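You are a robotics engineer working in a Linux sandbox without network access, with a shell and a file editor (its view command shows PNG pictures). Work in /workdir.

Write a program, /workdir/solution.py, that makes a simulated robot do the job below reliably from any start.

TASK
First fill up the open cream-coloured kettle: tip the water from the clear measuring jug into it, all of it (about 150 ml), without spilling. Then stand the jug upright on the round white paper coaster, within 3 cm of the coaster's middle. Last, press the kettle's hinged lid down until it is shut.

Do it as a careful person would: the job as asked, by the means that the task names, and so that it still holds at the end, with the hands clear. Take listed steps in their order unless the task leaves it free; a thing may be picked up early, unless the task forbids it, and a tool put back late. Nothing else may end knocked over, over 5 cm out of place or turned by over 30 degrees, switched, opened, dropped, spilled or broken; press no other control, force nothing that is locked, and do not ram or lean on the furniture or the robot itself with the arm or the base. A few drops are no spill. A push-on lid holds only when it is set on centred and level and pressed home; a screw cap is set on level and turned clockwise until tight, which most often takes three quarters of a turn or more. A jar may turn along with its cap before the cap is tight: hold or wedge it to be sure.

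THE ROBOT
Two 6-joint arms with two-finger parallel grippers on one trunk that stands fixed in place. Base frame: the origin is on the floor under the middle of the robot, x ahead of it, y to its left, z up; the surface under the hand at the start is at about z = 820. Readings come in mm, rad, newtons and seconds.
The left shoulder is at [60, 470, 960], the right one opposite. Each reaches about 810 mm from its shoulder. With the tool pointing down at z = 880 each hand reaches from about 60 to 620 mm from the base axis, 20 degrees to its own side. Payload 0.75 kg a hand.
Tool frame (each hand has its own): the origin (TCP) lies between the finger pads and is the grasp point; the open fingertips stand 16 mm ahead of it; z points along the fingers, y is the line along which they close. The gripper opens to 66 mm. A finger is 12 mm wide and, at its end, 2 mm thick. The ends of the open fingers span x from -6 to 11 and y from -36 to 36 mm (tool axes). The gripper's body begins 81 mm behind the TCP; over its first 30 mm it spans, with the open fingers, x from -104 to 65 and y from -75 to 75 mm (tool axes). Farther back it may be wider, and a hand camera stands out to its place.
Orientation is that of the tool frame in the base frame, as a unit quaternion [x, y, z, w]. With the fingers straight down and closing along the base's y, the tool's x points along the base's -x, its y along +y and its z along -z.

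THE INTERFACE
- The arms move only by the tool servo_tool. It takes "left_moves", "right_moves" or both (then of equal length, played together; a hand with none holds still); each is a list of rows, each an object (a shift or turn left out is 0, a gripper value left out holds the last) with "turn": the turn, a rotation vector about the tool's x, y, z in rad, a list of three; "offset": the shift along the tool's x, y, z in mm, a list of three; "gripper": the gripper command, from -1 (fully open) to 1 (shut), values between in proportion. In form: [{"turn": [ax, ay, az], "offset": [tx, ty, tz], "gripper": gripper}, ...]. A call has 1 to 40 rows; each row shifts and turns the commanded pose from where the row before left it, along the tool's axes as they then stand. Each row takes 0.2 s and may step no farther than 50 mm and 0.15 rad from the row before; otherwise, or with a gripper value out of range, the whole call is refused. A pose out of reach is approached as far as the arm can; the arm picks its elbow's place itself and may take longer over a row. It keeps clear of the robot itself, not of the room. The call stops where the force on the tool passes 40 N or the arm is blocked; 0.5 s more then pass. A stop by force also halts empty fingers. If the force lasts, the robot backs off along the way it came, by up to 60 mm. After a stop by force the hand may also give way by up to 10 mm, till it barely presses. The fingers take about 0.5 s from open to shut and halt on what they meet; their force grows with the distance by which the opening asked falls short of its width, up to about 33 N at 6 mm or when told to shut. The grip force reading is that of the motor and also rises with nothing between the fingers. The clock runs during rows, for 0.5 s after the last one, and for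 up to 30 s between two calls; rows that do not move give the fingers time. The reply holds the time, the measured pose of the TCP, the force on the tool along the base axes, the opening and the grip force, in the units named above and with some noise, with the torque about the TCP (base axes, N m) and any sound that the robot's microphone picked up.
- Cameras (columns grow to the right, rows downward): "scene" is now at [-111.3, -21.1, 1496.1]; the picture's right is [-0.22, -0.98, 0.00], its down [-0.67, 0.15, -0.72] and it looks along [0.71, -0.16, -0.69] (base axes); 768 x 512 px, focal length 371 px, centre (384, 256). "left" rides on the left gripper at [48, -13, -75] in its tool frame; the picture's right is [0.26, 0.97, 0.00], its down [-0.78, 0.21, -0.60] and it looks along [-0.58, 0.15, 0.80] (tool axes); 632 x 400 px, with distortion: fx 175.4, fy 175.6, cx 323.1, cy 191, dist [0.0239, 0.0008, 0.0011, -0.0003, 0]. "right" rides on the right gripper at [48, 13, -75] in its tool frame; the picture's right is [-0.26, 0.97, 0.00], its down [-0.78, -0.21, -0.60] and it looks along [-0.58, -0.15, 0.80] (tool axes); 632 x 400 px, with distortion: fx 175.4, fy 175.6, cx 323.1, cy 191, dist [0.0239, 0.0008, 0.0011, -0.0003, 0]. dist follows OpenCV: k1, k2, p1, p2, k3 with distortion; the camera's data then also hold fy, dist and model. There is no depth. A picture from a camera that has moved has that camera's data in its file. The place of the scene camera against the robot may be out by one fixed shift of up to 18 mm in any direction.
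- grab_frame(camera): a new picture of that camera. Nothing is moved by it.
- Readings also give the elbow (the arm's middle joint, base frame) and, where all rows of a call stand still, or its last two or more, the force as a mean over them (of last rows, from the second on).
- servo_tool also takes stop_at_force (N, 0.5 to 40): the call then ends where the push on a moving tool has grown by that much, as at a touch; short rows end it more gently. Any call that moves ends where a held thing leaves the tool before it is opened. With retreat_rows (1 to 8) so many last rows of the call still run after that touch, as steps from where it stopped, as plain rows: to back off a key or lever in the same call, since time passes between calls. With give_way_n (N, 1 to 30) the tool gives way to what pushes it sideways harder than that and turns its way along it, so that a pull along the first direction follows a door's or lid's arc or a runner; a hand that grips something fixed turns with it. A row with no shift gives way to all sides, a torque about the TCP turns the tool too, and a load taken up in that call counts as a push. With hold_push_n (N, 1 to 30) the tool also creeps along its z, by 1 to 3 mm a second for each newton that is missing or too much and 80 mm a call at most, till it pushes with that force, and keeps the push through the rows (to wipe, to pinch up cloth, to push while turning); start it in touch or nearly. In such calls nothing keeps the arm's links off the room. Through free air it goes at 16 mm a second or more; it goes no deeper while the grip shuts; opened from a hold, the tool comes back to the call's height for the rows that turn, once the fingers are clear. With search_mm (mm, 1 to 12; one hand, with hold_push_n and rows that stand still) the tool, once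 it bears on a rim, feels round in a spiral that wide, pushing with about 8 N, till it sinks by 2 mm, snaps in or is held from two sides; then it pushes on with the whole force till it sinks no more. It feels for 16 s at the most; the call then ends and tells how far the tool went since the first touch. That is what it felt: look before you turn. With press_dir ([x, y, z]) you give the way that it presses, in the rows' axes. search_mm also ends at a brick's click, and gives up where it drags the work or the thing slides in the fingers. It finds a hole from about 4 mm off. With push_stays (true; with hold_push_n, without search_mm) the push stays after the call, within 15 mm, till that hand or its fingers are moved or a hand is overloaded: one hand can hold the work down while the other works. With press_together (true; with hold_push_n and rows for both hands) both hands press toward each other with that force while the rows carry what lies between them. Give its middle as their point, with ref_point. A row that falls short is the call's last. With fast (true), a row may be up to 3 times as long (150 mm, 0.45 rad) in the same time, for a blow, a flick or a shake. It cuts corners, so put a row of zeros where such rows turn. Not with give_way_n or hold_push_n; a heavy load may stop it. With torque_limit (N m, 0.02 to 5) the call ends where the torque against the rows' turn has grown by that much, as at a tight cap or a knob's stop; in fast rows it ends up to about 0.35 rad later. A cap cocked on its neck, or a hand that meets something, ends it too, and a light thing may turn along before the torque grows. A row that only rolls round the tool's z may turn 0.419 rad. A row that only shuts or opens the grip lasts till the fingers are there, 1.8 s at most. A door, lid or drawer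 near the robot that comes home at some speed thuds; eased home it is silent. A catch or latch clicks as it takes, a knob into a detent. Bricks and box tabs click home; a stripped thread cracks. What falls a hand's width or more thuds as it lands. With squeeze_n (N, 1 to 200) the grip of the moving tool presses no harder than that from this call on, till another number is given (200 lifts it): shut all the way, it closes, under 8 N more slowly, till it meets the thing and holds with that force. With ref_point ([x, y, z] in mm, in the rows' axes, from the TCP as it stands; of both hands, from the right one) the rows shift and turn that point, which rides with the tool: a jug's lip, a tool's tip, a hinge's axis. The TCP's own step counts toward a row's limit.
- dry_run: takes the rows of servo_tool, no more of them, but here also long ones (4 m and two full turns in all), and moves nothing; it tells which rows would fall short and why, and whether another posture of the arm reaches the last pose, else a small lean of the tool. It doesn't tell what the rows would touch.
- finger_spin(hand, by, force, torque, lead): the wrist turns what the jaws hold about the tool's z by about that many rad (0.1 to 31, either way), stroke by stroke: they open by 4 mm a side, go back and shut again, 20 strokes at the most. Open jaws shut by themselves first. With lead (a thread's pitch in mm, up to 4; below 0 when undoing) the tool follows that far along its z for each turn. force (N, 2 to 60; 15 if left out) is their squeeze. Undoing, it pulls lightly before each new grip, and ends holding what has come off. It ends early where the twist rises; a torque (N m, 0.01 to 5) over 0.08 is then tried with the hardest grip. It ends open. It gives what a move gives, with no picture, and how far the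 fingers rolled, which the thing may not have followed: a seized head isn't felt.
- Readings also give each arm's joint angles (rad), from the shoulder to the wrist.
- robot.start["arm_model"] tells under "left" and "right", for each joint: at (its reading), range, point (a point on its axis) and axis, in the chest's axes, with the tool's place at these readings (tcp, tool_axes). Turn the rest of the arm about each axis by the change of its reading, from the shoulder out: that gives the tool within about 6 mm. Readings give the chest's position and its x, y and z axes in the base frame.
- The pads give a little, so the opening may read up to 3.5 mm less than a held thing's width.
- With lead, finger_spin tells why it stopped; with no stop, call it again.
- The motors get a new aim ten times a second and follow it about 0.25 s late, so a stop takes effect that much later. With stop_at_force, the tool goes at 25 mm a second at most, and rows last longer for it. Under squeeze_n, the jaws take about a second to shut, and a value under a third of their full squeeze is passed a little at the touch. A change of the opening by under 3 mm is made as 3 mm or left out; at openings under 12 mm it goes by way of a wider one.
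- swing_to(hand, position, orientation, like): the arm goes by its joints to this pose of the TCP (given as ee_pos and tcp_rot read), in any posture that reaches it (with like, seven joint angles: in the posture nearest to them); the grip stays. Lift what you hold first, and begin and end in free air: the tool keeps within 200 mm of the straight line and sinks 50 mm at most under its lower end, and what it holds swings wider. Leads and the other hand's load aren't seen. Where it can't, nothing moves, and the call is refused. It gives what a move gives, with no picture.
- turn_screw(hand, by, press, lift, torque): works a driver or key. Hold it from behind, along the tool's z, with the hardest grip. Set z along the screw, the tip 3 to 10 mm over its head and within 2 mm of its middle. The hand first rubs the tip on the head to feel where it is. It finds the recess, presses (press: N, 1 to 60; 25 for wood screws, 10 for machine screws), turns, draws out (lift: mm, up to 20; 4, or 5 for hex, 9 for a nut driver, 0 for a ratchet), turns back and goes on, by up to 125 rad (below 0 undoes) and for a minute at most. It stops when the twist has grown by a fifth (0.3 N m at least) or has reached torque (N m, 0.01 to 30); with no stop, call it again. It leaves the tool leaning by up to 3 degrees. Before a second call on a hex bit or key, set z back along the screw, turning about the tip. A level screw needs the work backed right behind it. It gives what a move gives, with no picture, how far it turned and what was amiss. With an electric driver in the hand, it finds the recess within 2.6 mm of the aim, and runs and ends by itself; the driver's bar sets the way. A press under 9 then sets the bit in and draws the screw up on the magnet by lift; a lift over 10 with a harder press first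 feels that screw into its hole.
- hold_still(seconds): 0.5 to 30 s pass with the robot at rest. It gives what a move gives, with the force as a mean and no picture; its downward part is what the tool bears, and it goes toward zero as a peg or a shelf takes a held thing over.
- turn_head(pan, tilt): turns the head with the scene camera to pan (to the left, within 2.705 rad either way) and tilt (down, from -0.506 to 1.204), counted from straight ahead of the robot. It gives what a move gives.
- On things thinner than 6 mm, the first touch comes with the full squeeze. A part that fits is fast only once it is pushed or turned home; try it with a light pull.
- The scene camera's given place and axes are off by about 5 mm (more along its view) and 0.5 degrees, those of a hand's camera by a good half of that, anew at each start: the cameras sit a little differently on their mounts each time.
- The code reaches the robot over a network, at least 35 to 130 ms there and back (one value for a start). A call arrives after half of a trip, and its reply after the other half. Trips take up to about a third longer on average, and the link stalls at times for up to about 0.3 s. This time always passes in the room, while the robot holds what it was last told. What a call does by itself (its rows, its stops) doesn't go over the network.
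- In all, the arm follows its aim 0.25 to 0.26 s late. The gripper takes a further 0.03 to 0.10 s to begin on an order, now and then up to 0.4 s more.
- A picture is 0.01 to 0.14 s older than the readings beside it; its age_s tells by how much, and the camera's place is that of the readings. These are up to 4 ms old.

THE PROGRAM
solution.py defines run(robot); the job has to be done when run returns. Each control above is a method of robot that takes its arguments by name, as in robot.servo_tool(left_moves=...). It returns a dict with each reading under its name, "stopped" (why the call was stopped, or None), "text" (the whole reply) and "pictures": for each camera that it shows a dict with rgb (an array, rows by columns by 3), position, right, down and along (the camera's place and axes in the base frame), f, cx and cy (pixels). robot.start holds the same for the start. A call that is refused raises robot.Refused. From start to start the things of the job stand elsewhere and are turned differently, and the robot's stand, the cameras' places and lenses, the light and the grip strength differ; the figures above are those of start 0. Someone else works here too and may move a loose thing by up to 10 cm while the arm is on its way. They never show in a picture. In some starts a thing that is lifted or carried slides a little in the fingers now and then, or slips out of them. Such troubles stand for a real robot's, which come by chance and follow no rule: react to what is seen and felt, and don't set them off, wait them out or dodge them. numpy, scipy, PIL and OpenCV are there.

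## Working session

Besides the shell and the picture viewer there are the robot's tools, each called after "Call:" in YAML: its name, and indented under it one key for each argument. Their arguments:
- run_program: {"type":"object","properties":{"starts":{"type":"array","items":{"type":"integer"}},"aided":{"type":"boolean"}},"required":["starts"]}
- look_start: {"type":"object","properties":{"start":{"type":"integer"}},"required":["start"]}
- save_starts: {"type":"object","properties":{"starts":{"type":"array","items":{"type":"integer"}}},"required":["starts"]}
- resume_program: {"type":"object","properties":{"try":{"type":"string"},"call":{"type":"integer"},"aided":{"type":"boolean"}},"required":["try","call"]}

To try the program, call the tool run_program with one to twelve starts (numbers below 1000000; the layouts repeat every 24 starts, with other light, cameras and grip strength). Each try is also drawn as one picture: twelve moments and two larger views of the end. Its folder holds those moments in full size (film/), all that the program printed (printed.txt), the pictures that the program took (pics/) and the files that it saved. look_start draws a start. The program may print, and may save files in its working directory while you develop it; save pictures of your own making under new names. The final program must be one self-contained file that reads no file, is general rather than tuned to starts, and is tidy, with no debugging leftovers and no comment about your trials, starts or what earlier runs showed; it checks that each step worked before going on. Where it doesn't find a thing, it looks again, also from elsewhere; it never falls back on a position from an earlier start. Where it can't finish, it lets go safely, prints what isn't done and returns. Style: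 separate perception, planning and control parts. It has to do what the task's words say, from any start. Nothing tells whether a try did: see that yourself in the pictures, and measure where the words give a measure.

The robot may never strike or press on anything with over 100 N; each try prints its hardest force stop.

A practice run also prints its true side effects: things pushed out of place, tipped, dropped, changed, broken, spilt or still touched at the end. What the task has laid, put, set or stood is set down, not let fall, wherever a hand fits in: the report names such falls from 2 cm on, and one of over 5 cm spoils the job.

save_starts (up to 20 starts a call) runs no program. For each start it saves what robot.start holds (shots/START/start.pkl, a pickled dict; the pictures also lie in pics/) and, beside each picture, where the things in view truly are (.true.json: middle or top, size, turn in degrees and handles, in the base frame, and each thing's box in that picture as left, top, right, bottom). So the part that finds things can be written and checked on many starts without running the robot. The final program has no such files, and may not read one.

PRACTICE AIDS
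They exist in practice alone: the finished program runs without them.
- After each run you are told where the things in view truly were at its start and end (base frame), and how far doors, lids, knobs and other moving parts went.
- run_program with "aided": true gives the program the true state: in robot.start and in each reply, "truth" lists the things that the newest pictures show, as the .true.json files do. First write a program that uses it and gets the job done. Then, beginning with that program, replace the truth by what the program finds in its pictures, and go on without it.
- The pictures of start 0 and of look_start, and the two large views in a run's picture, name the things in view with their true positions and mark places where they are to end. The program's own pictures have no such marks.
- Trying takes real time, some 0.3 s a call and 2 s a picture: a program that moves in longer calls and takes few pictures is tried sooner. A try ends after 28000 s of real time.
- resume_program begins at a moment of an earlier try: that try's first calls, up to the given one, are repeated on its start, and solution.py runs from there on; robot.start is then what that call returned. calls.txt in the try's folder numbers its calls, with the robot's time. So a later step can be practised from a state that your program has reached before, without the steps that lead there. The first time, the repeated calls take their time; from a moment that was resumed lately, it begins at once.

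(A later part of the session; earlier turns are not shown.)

```bash
cd /workdir && cat src/d_plan.py
```

```text
# ======================================================================================
# Planning: the arm
# ======================================================================================

HANDS = ("left", "right")
SHOULDER = {"left": np.array([60.0, 470.0, 960.0]), "right": np.array([60.0, -470.0, 960.0])}
UPPER_ARM, FOREARM, HAND, ELBOW_CRANK = 305.8, 300.0, 200.0, 0.196
JOINT_LOW = np.array([-3.05, -1.81, 0.03, -3.05, -1.83, -3.05])
JOINT_HIGH = np.array([3.05, 1.22, 3.10, 3.05, 2.19, 3.05])
WRIST_TO_TOOL = shift([HAND, 0, 0]) @ turn(1, np.pi / 2)

# Balls (x, y, z, radius) that cover the hand, in the tool frame, and points that cover the jug.
FINGER_BALLS = np.array([(0, side * y, z, r) for side in (-1, 1)
                         for y, z, r in ((19, 10, 7), (24, -15, 12), (30, -45, 20))], float)
BODY_BALLS = np.array([(x, y, -93, 17) for x in (-17, 17) for y in (-60, -30, 0, 30, 60)]
                      + [(-80, 0, -108, 30), (-48, 0, -115, 20), (50, 13, -85, 17), (50, -13, -85, 17),
                         (0, 0, -130, 38), (0, 0, -165, 38), (0, 0, -200, 42)], float)
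JUG_POINTS = np.concatenate([wall_points(JUG, np.arange(n) * 2 * np.pi / n, np.full(n, z))
                             for z, n in ((0, 10), (45, 10), (90, 10), (120, 12), (JUG.height, 20))])


def other(hand):
    return HANDS[hand == "left"]


def tool_pose(hand, q):
    """Forward kinematics; q is waist, shoulder, elbow, forearm roll, wrist pitch and tool roll."""
    waist, shoulder, elbow, roll, pitch, spin = np.moveaxis(q, -1, 0)
    return (shift(SHOULDER[hand]) @ turn(2, waist) @ turn(1, shoulder + ELBOW_CRANK - np.pi / 2)
            @ shift([UPPER_ARM, 0, 0]) @ turn(1, elbow - ELBOW_CRANK) @ shift([FOREARM, 0, 0])
            @ turn(0, roll) @ turn(1, pitch) @ turn(0, spin) @ WRIST_TO_TOOL)


def posture(hand, tool):
    """Inverse kinematics, elbow up: the joint angles, the elbow's place and the shoulder-to-wrist span."""
    wrist = tool @ inverse(WRIST_TO_TOOL)
    v = place(wrist) - SHOULDER[hand]
    span = norm(v)
    bend = np.arccos(np.clip((span ** 2 - UPPER_ARM ** 2 - FOREARM ** 2) / (2 * UPPER_ARM * FOREARM), -1, 1))
    waist = np.arctan2(v[..., 1], v[..., 0])
    slope = (np.arctan2(np.hypot(v[..., 0], v[..., 1]), v[..., 2])
             - np.arctan2(FOREARM * np.sin(bend), UPPER_ARM + FOREARM * np.cos(bend)))
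    m = turn(1, np.pi / 2 - slope - bend) @ turn(2, -waist) @ wrist
    q = np.stack([waist, slope - ELBOW_CRANK, bend + ELBOW_CRANK, np.arctan2(m[..., 1, 0], -m[..., 2, 0]),
                  np.arccos(np.clip(m[..., 0, 0], -1, 1)), np.arctan2(m[..., 0, 1], m[..., 0, 2])], -1)
    elbow = SHOULDER[hand] + UPPER_ARM * (np.sin(slope)[..., None] * toward(waist) + np.cos(slope)[..., None] * UP)
    return q, elbow, span


def about_shoulder(hand, tools, angles):
    """Tool poses after the shoulder has been lowered by these angles."""
    axes = toward(posture(hand, tools)[0][..., 0] + np.pi / 2) * np.asarray(angles)[..., None]
    return shift(SHOULDER[hand]) @ twist(np.concatenate([0 * axes, axes], -1)) @ shift(-SHOULDER[hand]) @ tools


def joint_room(hand, tool):
    """Room is a margin on a common scale: 1 and more is easy, below 0 is impossible."""
    q, _, span = posture(hand, tool)
    to_limit = np.minimum(q - JOINT_LOW, JOINT_HIGH - q).min(-1)
    return np.minimum.reduce([(597 - span) / 22, (to_limit - 0.05) / 0.2, (q[..., 4] - 0.2) / 0.25])


def gap_room(gap):
    return (gap - 3) / 22


def arm_balls(hand, tool):
    """Middles and radii of balls that cover the fingers, the hand and the forearm, in that order."""
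    balls = np.concatenate([FINGER_BALLS, BODY_BALLS])
    wrist = place(tool) - HAND * tool[..., :3, 2]
    share = np.array([0.15, 0.3, 0.45, 0.6, 0.8, 1.0])[:, None]
    forearm = wrist[..., None, :] + share * (posture(hand, tool)[1] - wrist)[..., None, :]
    return np.concatenate([apply(tool, balls[:, :3]), forearm], -2), np.r_[balls[:, 3], np.full(len(share), 42.0)]


def from_balls(points, middles, radii):
    gap = np.inf
    for middle, radius in zip(middles, radii):
        gap = np.minimum(gap, norm(points - middle) - radius)
    return gap


class Space:
    """What one arm has to keep clear of: kettle, counter, trunk, and any poses of the jug and of the other arm."""

    def __init__(self, hand, kettle, jugs=(), other_tools=(), opening=LID_OPEN):
        self.hand, self.kettle, self.jugs, self.opening = hand, kettle, jugs, opening
        self.other_arms = [arm_balls(other(hand), tool) for tool in other_tools]

    def from_things(self, points):
        local = apply(inverse(self.kettle), points)
        gaps = [from_kettle_body(local), from_lid(local, self.opening)]
        gaps += [from_jug(apply(inverse(jug), points)) for jug in self.jugs]
        gaps += [from_balls(points, middles[1::3], radii[1::3] + 45) for middles, radii in self.other_arms]
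        return np.minimum.reduce(gaps)

    def room(self, tool, held=None, gripping=None):
        """Room at tool poses; held is the tool's pose in the jug it carries, gripping the jug it is taking."""
        balls, radii = arm_balls(self.hand, tool)
        trunk = np.hypot(balls[..., 0] + 120, balls[..., 1]) - 90
        gap = np.minimum.reduce([self.from_things(balls), balls[..., 2] - COUNTER - 8, trunk]) - radii
        if gripping is not None:
            n = len(FINGER_BALLS)
            to_jug = from_jug(apply(inverse(gripping), balls[..., n:, :])) - radii[n:] + 18
            gap[..., n:] = np.minimum(gap[..., n:], to_jug)
        gap = gap.min(-1)
        if held is not None:
            points = apply(tool @ inverse(held), JUG_POINTS)
            gap = np.minimum(gap, np.minimum(self.from_things(points), points[..., 2] - COUNTER).min(-1))
        return np.minimum(joint_room(self.hand, tool), gap_room(gap))

    def search_path(self, start, end, spread, to_tool, held=None, bounds=None):
        """Bend the straight way from start to end until it has room. Returns the tool's path and its least room."""
        rng = np.random.default_rng(0)
        middle = np.array([start + (end - start) / 3, start + (end - start) * 2 / 3])
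        spread = np.array([spread, spread], float)
        best = middle
        for _ in range(6):
            controls = middle + spread * rng.normal(size=(70, 2, len(start))) * rng.uniform(0.2, 1.2, (70, 1, 1))
            controls[0] = best
            if bounds is not None:
                controls = np.clip(controls, *bounds)
            paths = to_tool(bezier(start, controls, end))
            room = self.room(paths, held)
            strides = np.abs(np.diff(posture(self.hand, paths)[0], axis=1))
            room[:, 1:] = np.minimum(room[:, 1:], (0.9 - strides.max(-1)) / 0.3)
            length = norm(np.diff(place(paths), axis=1)).sum(1) + 60 * strides.sum((1, 2))
            wanted = np.minimum(1.4, np.minimum(room[0, 0], room[0, -1]) + 4 * np.sin(np.linspace(0, np.pi, room.shape[1])))
            short = np.maximum(wanted - room, 0)
            order = np.argsort((short ** 2).sum(1) + 5 * short.max(1) + length / 400)
            best, middle = controls[order[0]], controls[order[:7]].mean(0)
            spread = 0.5 * spread + 0.6 * controls[order[:7]].std(0)
            if short[order[0]].max() < 0.15:
                break
        return paths[order[0]], room[order[0], 2:-1].min()

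    def free_path(self, start, end):
        """A way for the empty hand, planned in the joints."""
        a, b = posture(self.hand, start)[0], posture(self.hand, end)[0]
        return self.search_path(a, b, [0.3, 0.5, 0.4, 0.3, 0.4, 0.2], lambda q: tool_pose(self.hand, q))

    def carry_path(self, held, start, end):
        """A way for the held jug between two of its poses that never tips it farther than it is at one of them."""
        pivot = shift(place(held))
        a, b = (np.r_[place(jug @ pivot), jug_angles(jug)] for jug in (start, end))
        bounds = (np.array([-np.inf, -np.inf, min(a[2], b[2]), -np.inf, -0.1, -0.35]),
                  np.array([np.inf, np.inf, np.inf, np.inf, max(a[4], b[4], 0.1), 0.35]))

        def to_tool(v):
            return shift(v[..., :3]) @ turn(2, v[..., 3]) @ turn(1, v[..., 4]) @ turn(0, v[..., 5]) @ inverse(pivot) @ held

        swing = wrap(b[3] - a[3])
        found = []
        for swing in [swing] + [swing - 2 * np.pi * np.sign(swing)] * int(abs(swing) > 2.3):
            b[3] = a[3] + swing
            found.append(self.search_path(a, b, [110, 110, 130, 0.4, 0.3, 0.12], to_tool, held, bounds))
        return max(found, key=lambda path_and_room: path_and_room[1])


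def jug_angles(jug):
    """Heading, tip toward the spout and sideways roll; good for any tip."""
    side = jug[:3, 1]
    yaw, roll = np.arctan2(-side[0], side[1]), np.arcsin(side[2])
    rest = turn(2, -yaw) @ jug @ turn(0, -roll)
    tip = np.arctan2(rest[0, 2], rest[0, 0])
    return yaw, tip, np.arctan2(*(turn(1, -tip) @ turn(2, -yaw) @ jug)[[2, 1], 1])


def bezier(start, controls, end, count=20):
    t = np.linspace(0, 1, count)[:, None]
    return ((1 - t) ** 3 * start + 3 * t * (1 - t) ** 2 * controls[:, None, 0]
            + 3 * t ** 2 * (1 - t) * controls[:, None, 1] + t ** 3 * end)


# ======================================================================================
# Planning: grips, pour and hand-overs
# ======================================================================================

Grip = namedtuple("Grip", "pose on_handle cost")       # pose: the tool in the jug's frame
Pour = namedtuple("Pour", "azimuth lip margin")        # lip: its place in the kettle's frame
Move = namedtuple("Move", "hand grip target")          # take the jug and stand it at target

APPROACH, LIFT = 65.0, 40.0
POUR_START, POUR_END = 45 * DEG, 103 * DEG
STREAM_SPEED, STREAM_RADIUS = 300.0, 8.0
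HAND_OVER_COST, EXTRA_MOVE_COST, HOPELESS = 0.15, 0.4, -3.0

HANDLE_GRIPS = [Grip(shift([HANDLE_X, 0, 101 - dip / 6]) @ pointing(side * np.pi / 2, dip * DEG, roll)
                     @ shift([0, 0, 8]), True, cost)
                for side in (-1, 1) for roll in (0, np.pi) for dip, cost in ((2, 0.1), (12, 0), (25, 0.05), (40, 0.25))]
RIM_GRIPS = [Grip(turn(2, at * DEG) @ shift([JUG.top - 2, 0, JUG.height - 14]) @ turn(1, 4 * DEG)
                  @ pointing(-np.pi / 2, (90 + slant) * DEG, roll), False, 0.5 + abs(slant) / 200)
             for at in (-130, -95, -60, 60, 95, 130) for slant in (-30, 0, 30) for roll in (0, np.pi)]


def grip_poses(grips):
    return np.array([grip.pose for grip in grips])


def take_room(space, jugs, grips):
    """Room for taking (or leaving) standing jugs with each of the grips: jugs x grips."""
    jugs = jugs[..., None, None, :, :]
    tools = jugs @ grip_poses(grips)[:, None] @ shift(vec(0, 0, [0, -APPROACH / 2, -APPROACH]))
    lifted = shift(LIFT * UP) @ tools[..., 0, :, :]
    return np.minimum(space.room(tools, gripping=jugs).min(-1), joint_room(space.hand, lifted))


def plan_stand_off(space, jug, grip):
    """A tool pose short of the grip, from which the hand's camera shows the whole jug."""
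    back, up = np.array(list(itertools.product((125, 105, 85, APPROACH), (0, 30, 60)))).T
    tools = shift(up[:, None] * UP) @ jug @ grip.pose @ shift(vec(0, 0, -back))
    return tools[(np.minimum(space.room(tools), 1.2) + back / 150 - up / 300).argmax()]


def pour_poses(kettle, azimuth, lip, tips):
    """The jug's poses at these tips; its lip starts higher, so that its belly clears the kettle's rim."""
    rise = np.interp(tips, [45 * DEG, 62 * DEG, 80 * DEG], [30, 12, 0])
    rise = np.maximum(rise - np.maximum(lip[..., None, 2] - KETTLE.height - 40, 0), 0)
    lips = apply(kettle, lip[..., None, :] + rise[..., None] * UP)
    return shift(lips) @ turn(2, azimuth) @ turn(1, tips) @ shift(-JUG_LIP)


POUR_TIPS = np.array([POUR_START, 60 * DEG, 75 * DEG, 90 * DEG, POUR_END])


def pour_options(kettle):
    """For each direction, the place for the lip that leaves most margin to the lid and to the mouth's edge."""
    lips = np.array(list(itertools.product(np.arange(0, 41, 5.0), np.arange(-20, 21, 5.0),
                                           KETTLE.height + np.array([30, 42, 55, 70]))))
    fall = lips[:, 2] - KETTLE.height
    options = []
    for relative in np.arange(80, 281, 10) * DEG:
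        points = apply(pour_poses(np.eye(4), relative, lips, POUR_TIPS), JUG_POINTS)
        gap = np.minimum(from_kettle_body(points), from_lid(points)).min((-1, -2))
        landing = lips + STREAM_SPEED * np.sqrt(2 * (fall + 10) / 9810)[:, None] * toward(relative)
        inside = KETTLE_MOUTH - STREAM_RADIUS - np.maximum(norm(lips[:, :2]), norm(landing[:, :2]))
        margin = np.minimum(gap, inside) - 0.03 * fall
        best = margin.argmax()
        options.append(Pour(heading(kettle) + relative, lips[best], margin[best]))
    return options


def pour_worth(space, options, grips):
    """How good it is to pour with each grip in each of the ways: grips x options."""
    jugs = np.array([pour_poses(space.kettle, o.azimuth, o.lip, POUR_TIPS) for o in options])
    tools = jugs[None] @ grip_poses(grips)[:, None, None]
    strides = np.abs(np.diff(posture(space.hand, tools)[0], axis=2)).max((-1, -2))
    room = np.minimum(space.room(tools).min(-1), (1.2 - strides) / 0.4)
    return joined(room, np.array([(o.margin - 8) / 20 for o in options]))


def way_to_pour(space, grip, jug, pour):
    start = pour_poses(space.kettle, pour.azimuth, pour.lip, POUR_TIPS)[0]
    return space.carry_path(grip.pose, jug, start)


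def first_that_holds(ranked, true_worth, tries=8):
    """Check (hoped worth, choice) pairs, best first, until no unchecked one can beat the best checked."""
    best = (HOPELESS, None)
    for hoped, choice in sorted(ranked, key=lambda pair: -pair[0])[:tries]:
        if hoped < best[0] + 0.08:
            break
        best = max(best, (hoped + joined(true_worth(choice) + 0.2) - 1, choice), key=lambda pair: pair[0])
    return best


def joined(*rooms):
    """The worth of steps that all have to work: each tight one takes some off, an impossible one spoils it."""
    return 1 - sum(np.maximum(1 - r, 0) ** 2 + 10 * (r < 0) for r in rooms)


def costs(grips):
    return np.array([grip.cost for grip in grips])


def standing_poses(spots, kettle):
    """The jug on each of these spots in every heading, where it is well clear of the kettle."""
    yaws = np.arange(24) * 15 * DEG
    poses = standing(spots[:, None, 0], spots[:, None, 1], yaws[None, :], COUNTER).reshape(-1, 4, 4)
    points = np.concatenate([JUG_POINTS[::2], [(HANDLE_X, 0, 40), (HANDLE_X, 0, 130)]])
    return poses[from_kettle_body(apply(inverse(kettle) @ poses, points)).min(-1) > 25]


def move_effort(jug, targets):
    return norm(place(targets) - place(jug)) / 1500 + np.abs(wrap(heading(targets) - heading(jug))) / 25


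def carry_room(space, grip, start, end):
    lift = shift(LIFT * UP)
    return space.carry_path(grip.pose, lift @ start, lift @ end)[1]


def best_move(spaces, jug, targets, worth_there):
    """The best Move of the standing jug to one of the targets; worth_there(hand, grips) is targets x grips."""
    grips, ranked = HANDLE_GRIPS + RIM_GRIPS, []
    for hand, space in spaces.items():
        here = take_room(space, jug, grips)
        usable = [grip for grip, room in zip(grips, here) if room > 0]
        if usable:
            worth = (worth_there(hand, usable) + joined(here[here > 0]) - 1 - costs(usable)
                     - move_effort(jug, targets)[:, None])
            ranked += [(worth[t, g], Move(hand, usable[g], targets[t]))
                       for g in range(len(usable)) for t in np.argsort(-worth[:, g])[:2]]
    return first_that_holds(ranked, lambda move: carry_room(spaces[move.hand], move.grip, jug, move.target), 14)


def best_stopover(spaces, jug, targets, worth):
    """The best Move to one of these poses on the counter, from which the job goes on with the given worth."""
    keep = np.argsort(move_effort(jug, targets) - worth)[:50]
    targets, worth = targets[keep], worth[keep] - EXTRA_MOVE_COST
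    return best_move(spaces, jug, targets, lambda hand, grips:
                     worth[:, None] + joined(take_room(spaces[hand], targets, grips)) - 1)


def plan_pour(jug, kettle, spots, may_move):
    """A Move without target, to pour with; or one that brings the jug to where it can be poured from; or None."""
    spaces = {hand: Space(hand, kettle) for hand in HANDS}
    options = pour_options(kettle)
    pouring, ranked = {}, []
    for hand, cost in zip(HANDS, (0, HAND_OVER_COST)):
        pouring[hand] = pour_worth(spaces[hand], options, HANDLE_GRIPS) - costs(HANDLE_GRIPS)[:, None] - cost
        worth = pouring[hand] + joined(take_room(spaces[hand], jug, HANDLE_GRIPS))[:, None] - 1
        ranked += [(worth[g, o], (hand, HANDLE_GRIPS[g], options[o]))
                   for g in range(len(HANDLE_GRIPS)) for o in np.argsort(-worth[g])[:2]]
    direct, choice = first_that_holds(ranked, lambda c: way_to_pour(spaces[c[0]], c[1], shift(LIFT * UP) @ jug, c[2])[1])
    if may_move and direct < 1 - EXTRA_MOVE_COST - HAND_OVER_COST - 0.15:
        targets = standing_poses(spots, kettle)
        worth = np.full(len(targets), -np.inf)
        for hand in HANDS:
            by_grip = pouring[hand].max(1)
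            good = np.argsort(-by_grip)[:6]
            there = joined(take_room(spaces[hand], targets, [HANDLE_GRIPS[i] for i in good])) - 1
            worth = np.maximum(worth, (there + by_grip[good]).max(1))
        staged, move = best_stopover(spaces, jug, targets, worth)
        if staged > direct:
            return move
    return choice and Move(choice[0], choice[1], None)


def choose_pour(space, grip, jug):
    """The best way to pour from the jug in the hand, or None."""
    options = pour_options(space.kettle)
    worth = pour_worth(space, options, [grip])[0]
    return first_that_holds(list(zip(worth, options)), lambda pour: way_to_pour(space, grip, jug, pour)[1])[1]


def on_coaster(coaster):
    return standing(coaster[0], coaster[1], np.arange(36) * 10 * DEG, COUNTER)


def coaster_worth(space, coaster, grips):
    """For each heading on the coaster and each grip; the hand had better stay on the robot's side of it."""
    targets = on_coaster(coaster)
    hands = place(targets[:, None] @ grip_poses(grips) @ shift([0, 0, -100]))
    return joined(take_room(space, targets, grips)) - np.maximum(hands[..., 0] - coaster[0] + 90, 0) / 150


def plan_onto_coaster(space, grip, jug, coaster):
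    """The pose on the coaster for the jug in this hand, or None if the hand does not get there with ease."""
    targets = on_coaster(coaster)
    worth = coaster_worth(space, coaster, [grip])[:, 0] - move_effort(jug, targets) / 3
    worth, target = first_that_holds(list(zip(worth, targets)), lambda target: carry_room(space, grip, jug, target))
    return target if worth > 0 else None


def plan_hand_over(space, grip, jug, coaster, spots):
    """A pose on the counter for the jug in this hand, if possible one from which the other hand can go on."""
    helper = Space(other(space.hand), space.kettle)
    targets = standing_poses(spots, space.kettle)
    worth = joined(take_room(space, targets, [grip])[:, 0]) - norm(place(targets) - spots[0]) / 1500
    keep = np.argsort(-worth)[:120]
    targets, worth = targets[keep], worth[keep] - move_effort(jug, targets[keep]) / 3
    grips = HANDLE_GRIPS + RIM_GRIPS[::3]
    onward = 1 if coaster is None else coaster_worth(helper, coaster, grips).max(0)
    worth += np.maximum((joined(take_room(helper, targets, grips)) + onward - costs(grips)).max(1) - 2, -1.5)
    return first_that_holds(list(zip(worth, targets)), lambda target: carry_room(space, grip, jug, target), 20)[1]


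def plan_to_coaster(jug, kettle, coaster, spots):
    """A Move that stands the jug on the coaster, or else one that brings it within the other hand's reach; or None."""
    spaces = {hand: Space(hand, kettle) for hand in HANDS}
    move = best_move(spaces, jug, on_coaster(coaster), lambda hand, grips: coaster_worth(spaces[hand], coaster, grips))[1]
    if move is None:
        targets = standing_poses(spots, kettle)
        worth = np.max([(joined(take_room(space, targets, HANDLE_GRIPS)) - 1
                         + coaster_worth(space, coaster, HANDLE_GRIPS).max(0)).max(1) for space in spaces.values()], 0)
        move = best_stopover(spaces, jug, targets, worth)[1]
    return move


# ======================================================================================
# Planning: the lid and places to look from
# ======================================================================================

FINGERTIP = 16.0
PUSH_RADIUS, PUSH_SIDE, LID_TOP, LID_HOVER = 80.0, 30.0, 8.0, 45.0
PUSH_ANGLES = np.array([108, 95, 82, 70, 55, 40, 25, 12, 0]) * DEG


def lid_push_poses(kettle, orientation, side, openings):
    """Tool poses with the shut fingers' tips on the lid, beside its knob, at these openings of the lid."""
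    tips = place(kettle @ lid_frame(openings) @ shift([PUSH_RADIUS, side * PUSH_SIDE, LID_TOP]))
    return shift(tips) @ orientation @ shift([0, 0, -FINGERTIP])


def plan_lid(kettle, jug, tools):
    """Hand, tool orientation and side of the knob for pushing the lid shut, or None."""
    angles = itertools.product(np.arange(-180, 180, 15), (45, 55, 65, 78), (0, 90, 180, -90))
    azimuth, dip, roll = np.array(list(angles)).T * DEG
    orientations = pointing(azimuth, dip, roll)
    count, ranked = len(FINGER_BALLS), []
    for hand, side in itertools.product(HANDS, (-1, 1)):
        poses = lid_push_poses(kettle, orientations[:, None], side, PUSH_ANGLES)
        balls, radii = arm_balls(hand, poses)
        local = apply(inverse(kettle), balls)
        gap = from_kettle_body(local[..., count:, :]) - radii[count:]
        for i, angle in enumerate(PUSH_ANGLES):
            gap[:, i] = np.minimum(gap[:, i], from_lid(local[:, i, count:], min(angle, LID_OPEN)) - radii[count:])
        shaft = apply(inverse(kettle) @ poses[:, 0], vec(0, 0, [10, -15, -40]))
        shaft_gap = (from_lid(shaft) - [6, 10, 18]).min(-1)
        room = np.minimum(joint_room(hand, poses), gap_room(gap.min(-1))).min(-1)
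        worth = joined(room - 0.3, gap_room(shaft_gap) + 0.2) - np.cos(dip) / 2 - np.abs(roll) / 30
        ranked += [(worth[i], (hand, orientations[i], side)) for i in np.argsort(-worth)[:4]]

    def way_room(choice):
        hand, orientation, side = choice
        start = shift(LID_HOVER * UP) @ lid_push_poses(kettle, orientation, side, PUSH_ANGLES[0])
        return Space(hand, kettle, [jug], [tools[other(hand)]]).free_path(tools[hand], start)[1]

    return first_that_holds(ranked, way_room)[1]


HAND_CAMERA = np.array([48.0, 0.0, -75.0])
KETTLE_POINTS = np.concatenate([wall_points(KETTLE, ROUND[:-1:6], np.full(10, z)) for z in (10, 100, KETTLE.height)])


def plan_vantage(space, tool, field, points, liking):
    """A pose for the empty hand whose camera shows the points, or None; liking(tools, sights) adds to their worth."""
    middle = (points.min(0) + points.max(0)) / 2
    azimuth, dip, distance = np.array(list(itertools.product(np.arange(24) * 15 * DEG, (0.2, 0.5, 0.8, 1.1), (270, 350)))).T
    roll, nod = np.array(list(itertools.product(np.arange(-3, 5) * 45 * DEG, (0.14, 0.35, 0.55)))).T
    sights = pointing(azimuth, dip)[:, :3, 2]
    eyes = middle - distance[:, None] * sights
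    tools = shift(eyes)[:, None] @ pointing(azimuth[:, None], dip[:, None], roll) @ turn(1, nod) @ shift(-HAND_CAMERA)
    rays = points[:, None] + np.arange(30, 210, 18.0)[:, None] * unit(eyes[:, None] - points)[:, :, None]
    gap = from_lid(apply(inverse(space.kettle), rays), space.opening)
    for middles, radii in space.other_arms:
        gap = np.minimum(gap, from_balls(rays, middles, radii))
    shown = (field(tools, points) & (gap.min(-1) > 8)[:, None]).mean(-1)
    worth = (joined(space.room(tools) - 0.5) + 3 * (shown - 1) + liking(tools, sights[:, None])
             - (distance[:, None] - 270) / 800).ravel()
    ranked = [(worth[i] - worth.max(), tools.reshape(-1, 4, 4)[i]) for i in np.argsort(-worth)[:12]]
    return first_that_holds(ranked, lambda goal: space.free_path(tool, goal)[1], 12)[1]


def plan_pour_vantage(space, tool, field, jug, scene_eye):
    """A vantage on kettle and jug across the scene camera's line of sight, and out of its way."""
    def liking(tools, sights):
        in_the_way = from_segment(arm_balls(space.hand, tools)[0], scene_eye, mouth).min(-1)
        return norm(np.cross(sights, unit(mouth - scene_eye))) - np.maximum(1 - in_the_way / 160, 0)

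    mouth = place(space.kettle) + KETTLE.height * UP
    points = np.concatenate([apply(space.kettle, KETTLE_POINTS), apply(jug, JUG_POINTS[::2])])
    return plan_vantage(space, tool, field, points, liking)


def plan_lid_vantage(space, tool, field, push):
    """A vantage on the kettle in much the posture of the push, so that the arm is off in much the same way."""
    def liking(tools, _):
        return -norm((posture(space.hand, tools)[0] - posture(space.hand, push)[0]) * [1, 1, 1, 0.7, 0.7, 0.4])

    return plan_vantage(space, tool, field, apply(space.kettle, KETTLE_POINTS), liking)
```

```bash
cd /workdir && cat src/e_ctrl.py src/f_job.py
```

```text
# ======================================================================================
# Control
# ======================================================================================

# How far the shoulder hangs below its aim while it rises and while it sinks, in rad for each mm of reach.
RISING_LAG, SINKING_LAG = 7.5e-5, 1e-5


class Trouble(Exception):
    """A step did not work."""


def resample(path, speed, spin):
    """Poses 0.2 s apart along a path, starting and ending gently."""
    steps = untwist(inverse(path[:-1]) @ path[1:])
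    effort = np.r_[0, np.cumsum(np.maximum(norm(steps[:, :3]) / speed, norm(steps[:, 3:]) / spin) + 1e-6)]
    count = int(np.ceil(effort[-1] / 0.2)) + 2
    pace = np.minimum(np.minimum(np.arange(1, count + 1), np.arange(count, 0, -1)), 3)
    at = np.interp(np.cumsum(pace) / pace.sum() * effort[-1], effort, np.arange(len(path)))
    index = np.minimum(at.astype(int), len(path) - 2)
    return path[index] @ twist(steps[index] * (at - index)[:, None])


class Rig:
    """The robot's arms, head and cameras.

    A soft arm trails its aim (the lag), and its tool lies somewhat off its reading (the error, which pictures tell)."""

    def __init__(self, robot):
        self.robot, self.state = robot, robot.start
        self.aim = {hand: self.reading(hand) for hand in HANDS}
        self.home = dict(self.aim)
        self.error = {hand: np.zeros(6) for hand in HANDS}
        self.clicks = 0

    def reading(self, hand):
        pose = shift(self.state[hand + "_ee_pos"])
        pose[:3, :3] = Rotation.from_quat(self.state[hand + "_tcp_rot"]).as_matrix()
        return pose

    def tool(self, hand):
        return nudged(self.reading(hand), self.error[hand])

    def believe(self, hand, tool):
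        self.error[hand] = gap_between(self.reading(hand), tool)

    def lag(self, hand):
        return gap_between(self.reading(hand), self.aim[hand])

    def width(self, hand):
        return self.state[hand + "_grip_width"]

    def force(self, hand):
        return np.array(self.state[hand + "_contact_force"])

    def picture(self, camera):
        return self.robot.grab_frame(camera=camera)["pictures"][camera]

    def wait(self, seconds):
        self.state = self.robot.hold_still(seconds=seconds)

    def turn_head(self, pan, tilt):
        self.state = self.robot.turn_head(pan=pan, tilt=tilt)

    def play(self, hand, aims, opening=None, **options):
        """Send aims, one a row; raises Trouble where the arm is stopped."""
        for first in range(0, len(aims), 40):
            part = aims[first:first + 40]
            steps = untwist(inverse(np.concatenate([self.aim[hand][None], part[:-1]])) @ part)
            rows = [{"offset": step[:3].tolist(), "turn": step[3:].tolist()} for step in steps]
            if opening is not None:
                rows[0]["gripper"] = float(np.clip(1 - opening / 33, -1, 1))
            try:
                self.state = self.robot.servo_tool(**{hand + "_moves": rows}, **options)
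            except self.robot.Refused as why:
                raise Trouble(f"a move of the {hand} arm was refused: {why}")
            self.clicks += "click" in self.state["text"]
            fell_short = "out of reach" in self.state["text"]
            self.aim[hand] = self.reading(hand) if fell_short or self.state["stopped"] else part[-1]
            if self.state["stopped"]:
                raise Trouble(f"the {hand} arm was stopped: {self.state['stopped']}")
            if fell_short:
                return

    def follow(self, hand, path, speed, spin, fine=True, opening=None):
        """Lead the tool from where it is along the path.

        The aims allow for the shoulder's friction; on a fine move also for all the lag that the arm has now."""
        path = np.concatenate([self.tool(hand)[None], np.reshape(path, (-1, 4, 4))])
        poses = nudged(np.concatenate([path[:1], resample(path, speed, spin), path[-1:]]), -self.error[hand])
        shoulder = posture(hand, poses)[0][:, 1]
        now = posture(hand, self.aim[hand])[0][1] - shoulder[0]
        leads = [now, now]
        for change, reach in zip(np.diff(shoulder), norm((place(poses[1:]) - SHOULDER[hand])[:, :2])):
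            rising, sinking = -RISING_LAG * reach, -SINKING_LAG * reach
            if fine:
                rising, sinking = min(rising, now), max(sinking, min(now, 0.005))
            leads.append(leads[-1] if abs(change) < 3e-4 else rising if change < 0 else sinking)
        rest = gap_between(about_shoulder(hand, poses[0], now), self.aim[hand])
        share = np.linspace(1, fine, len(poses))[1:, None]
        self.play(hand, nudged(about_shoulder(hand, poses[1:], np.convolve(leads, np.ones(3) / 3, "valid")), share * rest), opening)

    def miss(self, hand, goal):
        """How far the tool is from the goal; a turn counts by what it does 100 mm away."""
        return norm(gap_between(self.tool(hand), goal) * [1, 1, 1, 100, 100, 100])

    def reach(self, hand, goal, within, tries=3):
        """Move straight to a goal near by, correcting the aim until the tool is there."""
        for _ in range(tries):
            if self.miss(hand, goal) > within:
                self.follow(hand, goal, 60, 0.3)

    def set_fingers(self, hand, opening):
        self.play(hand, np.array([self.aim[hand]] * 4), opening)


# ======================================================================================
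# The job
# ======================================================================================

WIDE_OPEN = 66.0
# Doubts about a pose, in mm and rad: after a long move, and after a short one.
FAR_DOUBT, NEAR_DOUBT = (13.0, 0.06), (4.0, 0.02)
POUR_STAGES = np.array([45, 57, 68, 78, 90, 103]) * DEG
ON_COASTER = 20.0


def grip_opening(grip):
    return 30.0 if grip.on_handle else 46.0


class Job:
    def __init__(self, robot):
        self.rig, self.world = Rig(robot), World()
        self.holder = self.grip = None          # the hand that holds the jug, and how
        self.among_jug = None                   # the hand whose fingers are round the jug's handle or rim
        self.calibrated = False
        self.fields = {hand: field_of(hand_view(robot.start["pictures"][hand], self.rig.tool(hand), WIDE_OPEN),
                                      self.rig.tool(hand)) for hand in HANDS}

    # ---- looking

    def held_jug(self):
        return None if self.holder is None else self.rig.tool(self.holder) @ inverse(self.grip.pose)

    def scene_view(self):
        view = View(self.rig.picture("scene"))
        view.pose[:3, 3] += self.world.camera_offset
        for hand in HANDS:
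            middles, radii = arm_balls(hand, self.rig.tool(hand))
            view.hide_balls(middles, radii + 10)
        return view

    def hand_view(self, hand):
        view = hand_view(self.rig.picture(hand), self.rig.reading(hand), self.rig.width(hand))
        view.pose = self.rig.tool(hand) @ inverse(self.rig.reading(hand)) @ view.pose
        return view

    def all_in_view(self):
        return self.world.kettle is not None and (self.holder is not None or self.world.jug is not None)

    def glance(self):
        """Look with the scene camera. Returns the view, and whether something has been moved."""
        view = self.scene_view()
        changed = self.world.update(view, self.held_jug())
        if not self.all_in_view():
            raise Trouble("the jug or the kettle is out of sight")
        return view, changed

    def survey(self):
        """Find the things, turning the head where they do not show."""
        pan, tilt = self.rig.robot.start["head pan, tilt"]
        for aside in (None, 0.35, -0.35, 0.0):
            if aside is not None:
                self.rig.turn_head(pan + aside, tilt)
            view = self.scene_view()
            self.world.update(view, self.held_jug())
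            if self.all_in_view():
                if self.holder is None:
                    self.world.chart_counter(view)
                return
        raise Trouble("the upright jug or the kettle was not found")

    def take_bearings(self, hand, looks, pose, doubt, solids=(), view=None):
        """Correct the hand's pose by how its camera shows a thing whose pose is known. Returns the corrected view."""
        view, tool = view or self.hand_view(hand), self.rig.tool(hand)
        seen = locate([view], looks, pose, place(tool), doubt, solids)
        if seen.quality < LIKELY:
            raise Trouble(f"the {hand} hand's camera does not show what it should")
        correction = pose @ inverse(seen.pose)
        self.rig.believe(hand, correction @ tool)
        view.pose = correction @ view.pose
        return view

    def check_grip(self):
        """Make sure that the jug is in the hand, and see how it lies there."""
        hand = self.holder
        tool = self.rig.tool(hand)
        if self.grip.on_handle and self.rig.width(hand) < 1:
            raise Trouble("the jug is not in the hand")
        seen = locate([self.hand_view(hand)], JUG_LOOKS, self.held_jug(), place(tool), (5.0, 0.05), self.world.kettle_solid())
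        if seen.quality > LIKELY:
            self.grip = self.grip._replace(pose=inverse(seen.pose) @ tool)

    def watch_held_jug(self, views, doubt):
        """Correct the holding hand's pose by how other cameras show the jug. Returns whether they do."""
        jug = self.held_jug()
        seen = locate(views, JUG_LOOKS, jug, place(jug @ shift(JUG.height / 2 * UP)), doubt, self.world.kettle_solid())
        if seen.quality > LIKELY:
            self.rig.believe(self.holder, seen.pose @ self.grip.pose)
        return seen.quality > LIKELY

    # ---- moving

    def space(self, hand):
        jug = self.world.jug if self.holder is None else self.held_jug()
        jugs = [] if jug is None or hand == self.holder else [jug]
        return Space(hand, self.world.kettle, jugs, [self.rig.tool(other(hand))], self.world.opening)

    def travel(self, hand, goal, opening, least_room=0.0):
        """Bring the empty hand to a goal."""
        if self.rig.miss(hand, goal) < 25:
            return
        path, room = self.space(hand).free_path(self.rig.tool(hand), goal)
        if room < least_room:
            raise Trouble(f"there is no free way for the {hand} hand")
        self.rig.follow(hand, path, 180, 0.6, False, opening)

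    def go_home(self, hand):
        self.rig.error[hand] = np.zeros(6)
        self.travel(hand, self.rig.home[hand], WIDE_OPEN, -np.inf)

    def carry(self, path):
        self.rig.follow(self.holder, path, 130, 0.45, False)
        self.check_grip()

    def reach_for_jug(self, plan):
        """Bring a hand before the jug, planning anew whenever a look changes what is known. Returns the Move."""
        world, move = self.world, plan()
        for _ in range(5):
            if move is None:
                raise Trouble("no way to handle the jug was found")
            hand, grip, _ = move
            self.go_home(other(hand))
            self.travel(hand, plan_stand_off(self.space(hand), world.jug, grip), grip_opening(grip))
            if self.glance()[1]:
                move = plan()
                continue
            self.take_bearings(hand, JUG_LOOKS, world.jug, FAR_DOUBT, world.kettle_solid())
            if not self.calibrated:
                # The scene camera's place is less certain than the hand's, so most of their difference is put down to it.
                by = -0.65 * self.rig.error[hand][:3] * [1, 1, 0]
                world.correct_camera(by)
                self.rig.error[hand][:3] += by
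                self.calibrated, move = True, plan()
            if move is not None and move.hand == hand and move.grip is grip:
                return move
        raise Trouble("the things do not stay where they are")

    def take(self, hand, grip):
        """From before the jug: steer the fingers in by the hand's camera, grip, and lift."""
        rig, world = self.rig, self.world
        goal = world.jug @ grip.pose
        self.among_jug = hand
        for back in (75, 52, 48, 45, 42):
            rig.follow(hand, goal @ shift([0, 0, -back]), 60, 0.3, opening=grip_opening(grip))
            self.take_bearings(hand, JUG_LOOKS, world.jug, NEAR_DOUBT, world.kettle_solid())
            aside = np.abs(place(inverse(goal) @ rig.tool(hand))[:2])
            if back < 60 and aside[0] < 4.5 and aside[1] < 3:
                break
        if aside.max() > 8:
            raise Trouble("the fingers do not line up with the jug")
        for _ in range(3):
            rig.follow(hand, goal, 45, 0.3)
            self.take_bearings(hand, JUG_LOOKS, world.jug, NEAR_DOUBT, world.kettle_solid())
            if np.all(np.abs(place(inverse(goal) @ rig.tool(hand))) < [7, 5, 4]):
                break
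        rig.set_fingers(hand, 0)
        self.holder, self.grip = hand, grip._replace(pose=inverse(world.jug) @ rig.tool(hand))
        self.check_grip()
        lifted = shift(LIFT * UP) @ rig.tool(hand)
        world.jug = None
        rig.reach(hand, lifted, 10)
        self.check_grip()

    def touch_down(self):
        """Lower the jug until the counter bears it."""
        hand, rig = self.holder, self.rig
        rig.follow(hand, shift(-(place(self.held_jug())[2] - COUNTER - 6) * UP) @ rig.tool(hand), 35, 0.3)
        for _ in range(9):
            before = place(rig.tool(hand))[2]
            rig.play(hand, blend(rig.aim[hand], shift(-6 * UP) @ rig.aim[hand], 2))
            if before - place(rig.tool(hand))[2] < 3 and rig.lag(hand)[2] < -3:
                return
        raise Trouble("the jug does not come to rest")

    def let_go(self):
        hand, self.world.jug = self.holder, standing(*place(self.held_jug())[:2], heading(self.held_jug()), COUNTER)
        self.rig.set_fingers(hand, grip_opening(self.grip))
        self.holder = None
        self.withdraw()

    def withdraw(self):
        """Draw the fingers back from the jug, and clear the view."""
        hand, self.among_jug = self.among_jug, None
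        if hand is not None:
            self.rig.follow(hand, shift(8 * UP) @ self.rig.tool(hand) @ shift([0, 0, -APPROACH]), 60, 0.3)
        for hand in HANDS:
            self.go_home(hand)

    def put(self, target):
        """Stand the held jug at the target. Returns without doing so if something is moved meanwhile."""
        hand, rig = self.holder, self.rig
        above = shift((LIFT + 15) * UP) @ target
        if rig.miss(hand, above @ self.grip.pose) > 25:
            rig.error[hand] = np.zeros(6)
            path, room = self.space(hand).carry_path(self.grip.pose, self.held_jug(), above)
            if room < -0.1:
                raise Trouble("there is no free way for the jug")
            self.carry(path)
        view, changed = self.glance()
        if changed:
            return
        self.watch_held_jug([view], (9.0, 0.03))
        rig.reach(hand, shift(28 * UP) @ target @ self.grip.pose, 6, 2)
        self.touch_down()
        self.let_go()

    # ---- the steps; each returns whether it is done, and is repeated until it is

    def fill_kettle(self):
        world = self.world
        self.survey()
        if self.holder is None:
            move = self.reach_for_jug(lambda: plan_pour(world.jug, world.kettle, world.spots, True))
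            self.take(move.hand, move.grip)
            if move.target is not None:
                self.put(move.target)
                return False
            self.glance()
        pour = choose_pour(self.space(self.holder), self.grip, self.held_jug())
        if pour is None:
            self.put_aside()
            return False
        return self.pour(pour)

    def watch_pour(self, observer, doubt):
        """See from two sides where the jug is against the kettle."""
        rig, world = self.rig, self.world
        view, _ = self.glance()
        views = [view]
        if observer is not None:
            view = self.hand_view(observer)
            middles, radii = arm_balls(self.holder, rig.tool(self.holder))
            nearer = norm(middles - place(view.pose)) < norm(place(self.held_jug()) - place(view.pose)) + 30
            view.hide_balls(middles[nearer], radii[nearer] + 5)
            views.append(self.take_bearings(observer, kettle_looks(world.opening), world.kettle, doubt, view=view))
        if not self.watch_held_jug(views, doubt):
            raise Trouble("the jug does not show over the kettle")

    def pour(self, pour):
        hand, rig, world = self.holder, self.rig, self.world
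        kettle = world.kettle

        def jug_at(tips):
            return pour_poses(world.kettle, pour.azimuth, pour.lip, tips)

        path, _ = way_to_pour(self.space(hand), self.grip, self.held_jug(), pour)
        last_stretch = norm(place(path) - place(path[-1])) < 60
        self.carry(path[:max(last_stretch.argmax(), 1)])
        view, _ = self.glance()
        if moved(kettle, world.kettle):
            return False

        observer = other(hand)
        jugs = [self.held_jug(), *jug_at(np.array([POUR_START, POUR_END]))]
        space = Space(observer, kettle, jugs, [jug @ self.grip.pose for jug in jugs])
        vantage = plan_pour_vantage(space, rig.tool(observer), self.fields[observer], jug_at(POUR_STAGES)[1], place(view.pose))
        if vantage is not None:
            self.travel(observer, vantage, WIDE_OPEN)
        self.watch_pour(observer if vantage is not None else None, FAR_DOUBT)
        if moved(kettle, world.kettle):
            self.go_home(observer)
            return False

        rig.follow(hand, np.concatenate([path[last_stretch][:-1], jug_at(POUR_STAGES[:1]) @ self.grip.pose]), 70, 0.3)
        for tip, next_tip in zip(POUR_STAGES, POUR_STAGES[1:]):
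            self.watch_pour(observer if vantage is not None else None, (6.0, 0.03))
            rig.follow(hand, jug_at(np.linspace(tip, next_tip, 4)[1:]) @ self.grip.pose, 40, 0.1)
        rig.wait(2)
        self.watch_pour(observer if vantage is not None else None, (6.0, 0.03))
        tip = jug_angles(self.held_jug())[1]
        rig.follow(hand, jug_at(np.linspace(POUR_END, POUR_START, 10)[1:]) @ self.grip.pose, 80, 0.4)
        self.go_home(observer)
        return tip > 97 * DEG

    def put_aside(self):
        world = self.world
        coaster = None if world.coaster is None else place(world.coaster)
        target = plan_hand_over(self.space(self.holder), self.grip, self.held_jug(), coaster, world.spots)
        if target is None:
            raise Trouble("there is no place to stand the jug")
        self.put(target)

    def stand_jug_on_coaster(self):
        world = self.world
        self.survey()
        if self.holder is not None:
            target = None
            if world.coaster is not None:
                target = plan_onto_coaster(self.space(self.holder), self.grip, self.held_jug(), place(world.coaster))
            self.put_aside() if target is None else self.put(target)
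            return False
        if world.coaster is None:
            raise Trouble("the coaster was not found")
        if norm(place(world.jug) - place(world.coaster)) < ON_COASTER:
            return True
        move = self.reach_for_jug(lambda: plan_to_coaster(world.jug, world.kettle, place(world.coaster), world.spots))
        self.take(move.hand, move.grip)
        self.put(move.target)
        return False

    def shut_lid(self):
        rig, world = self.rig, self.world
        choice = plan_lid(world.kettle, world.jug, {hand: rig.tool(hand) for hand in HANDS})
        if choice is None:
            raise Trouble("no hand reaches the lid")
        hand, orientation, side = choice
        self.go_home(other(hand))
        kettle = world.kettle
        poses = lid_push_poses(kettle, orientation, side, PUSH_ANGLES)
        vantage = plan_lid_vantage(self.space(hand), rig.tool(hand), self.fields[hand], poses[0])
        if vantage is not None:
            self.travel(hand, vantage, WIDE_OPEN)
            self.glance()
            if moved(kettle, world.kettle):
                return False
            self.take_bearings(hand, kettle_looks(world.opening), kettle, FAR_DOUBT)
        self.travel(hand, shift(LID_HOVER * UP) @ poses[0], 0)
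        self.glance()
        if moved(kettle, world.kettle):
            return False
        rig.reach(hand, poses[0], 8)
        clicks = rig.clicks
        rig.follow(hand, poses[1:-1], 45, 0.3)
        world.opening = 0.0
        rig.follow(hand, shift(5 * UP) @ poses[-1], 35, 0.3)
        for _ in range(9):
            if rig.clicks > clicks:
                break
            rig.play(hand, blend(rig.aim[hand], shift(-5 * UP) @ rig.aim[hand], 2))
        rig.follow(hand, shift(80 * UP) @ poses[-1], 60, 0.3, False)
        self.go_home(hand)
        return rig.clicks > clicks

    def recover(self):
        """After trouble, get the hands clear, but for one that still holds the jug."""
        if self.holder is not None and self.grip.on_handle and self.rig.width(self.holder) < 1:
            self.holder = self.world.jug = None
        if self.holder is None:
            if self.among_jug is not None:
                self.rig.set_fingers(self.among_jug, 30)
            self.withdraw()
        else:
            self.go_home(other(self.holder))


def run(robot):
    job = Job(robot)
    steps = [("fill the kettle", job.fill_kettle), ("stand the jug on the coaster", job.stand_jug_on_coaster),
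             ("shut the lid", job.shut_lid)]
    for index, (name, step) in enumerate(steps):
        for _ in range(8):
            try:
                if step():
                    print("Done:", name)
                    break
            except Trouble as why:
                print(f"Trouble ({name}): {why}")
                job.recover()
        else:
            print("Not done:", "; ".join(name for name, _ in steps[index:]))
            return
```

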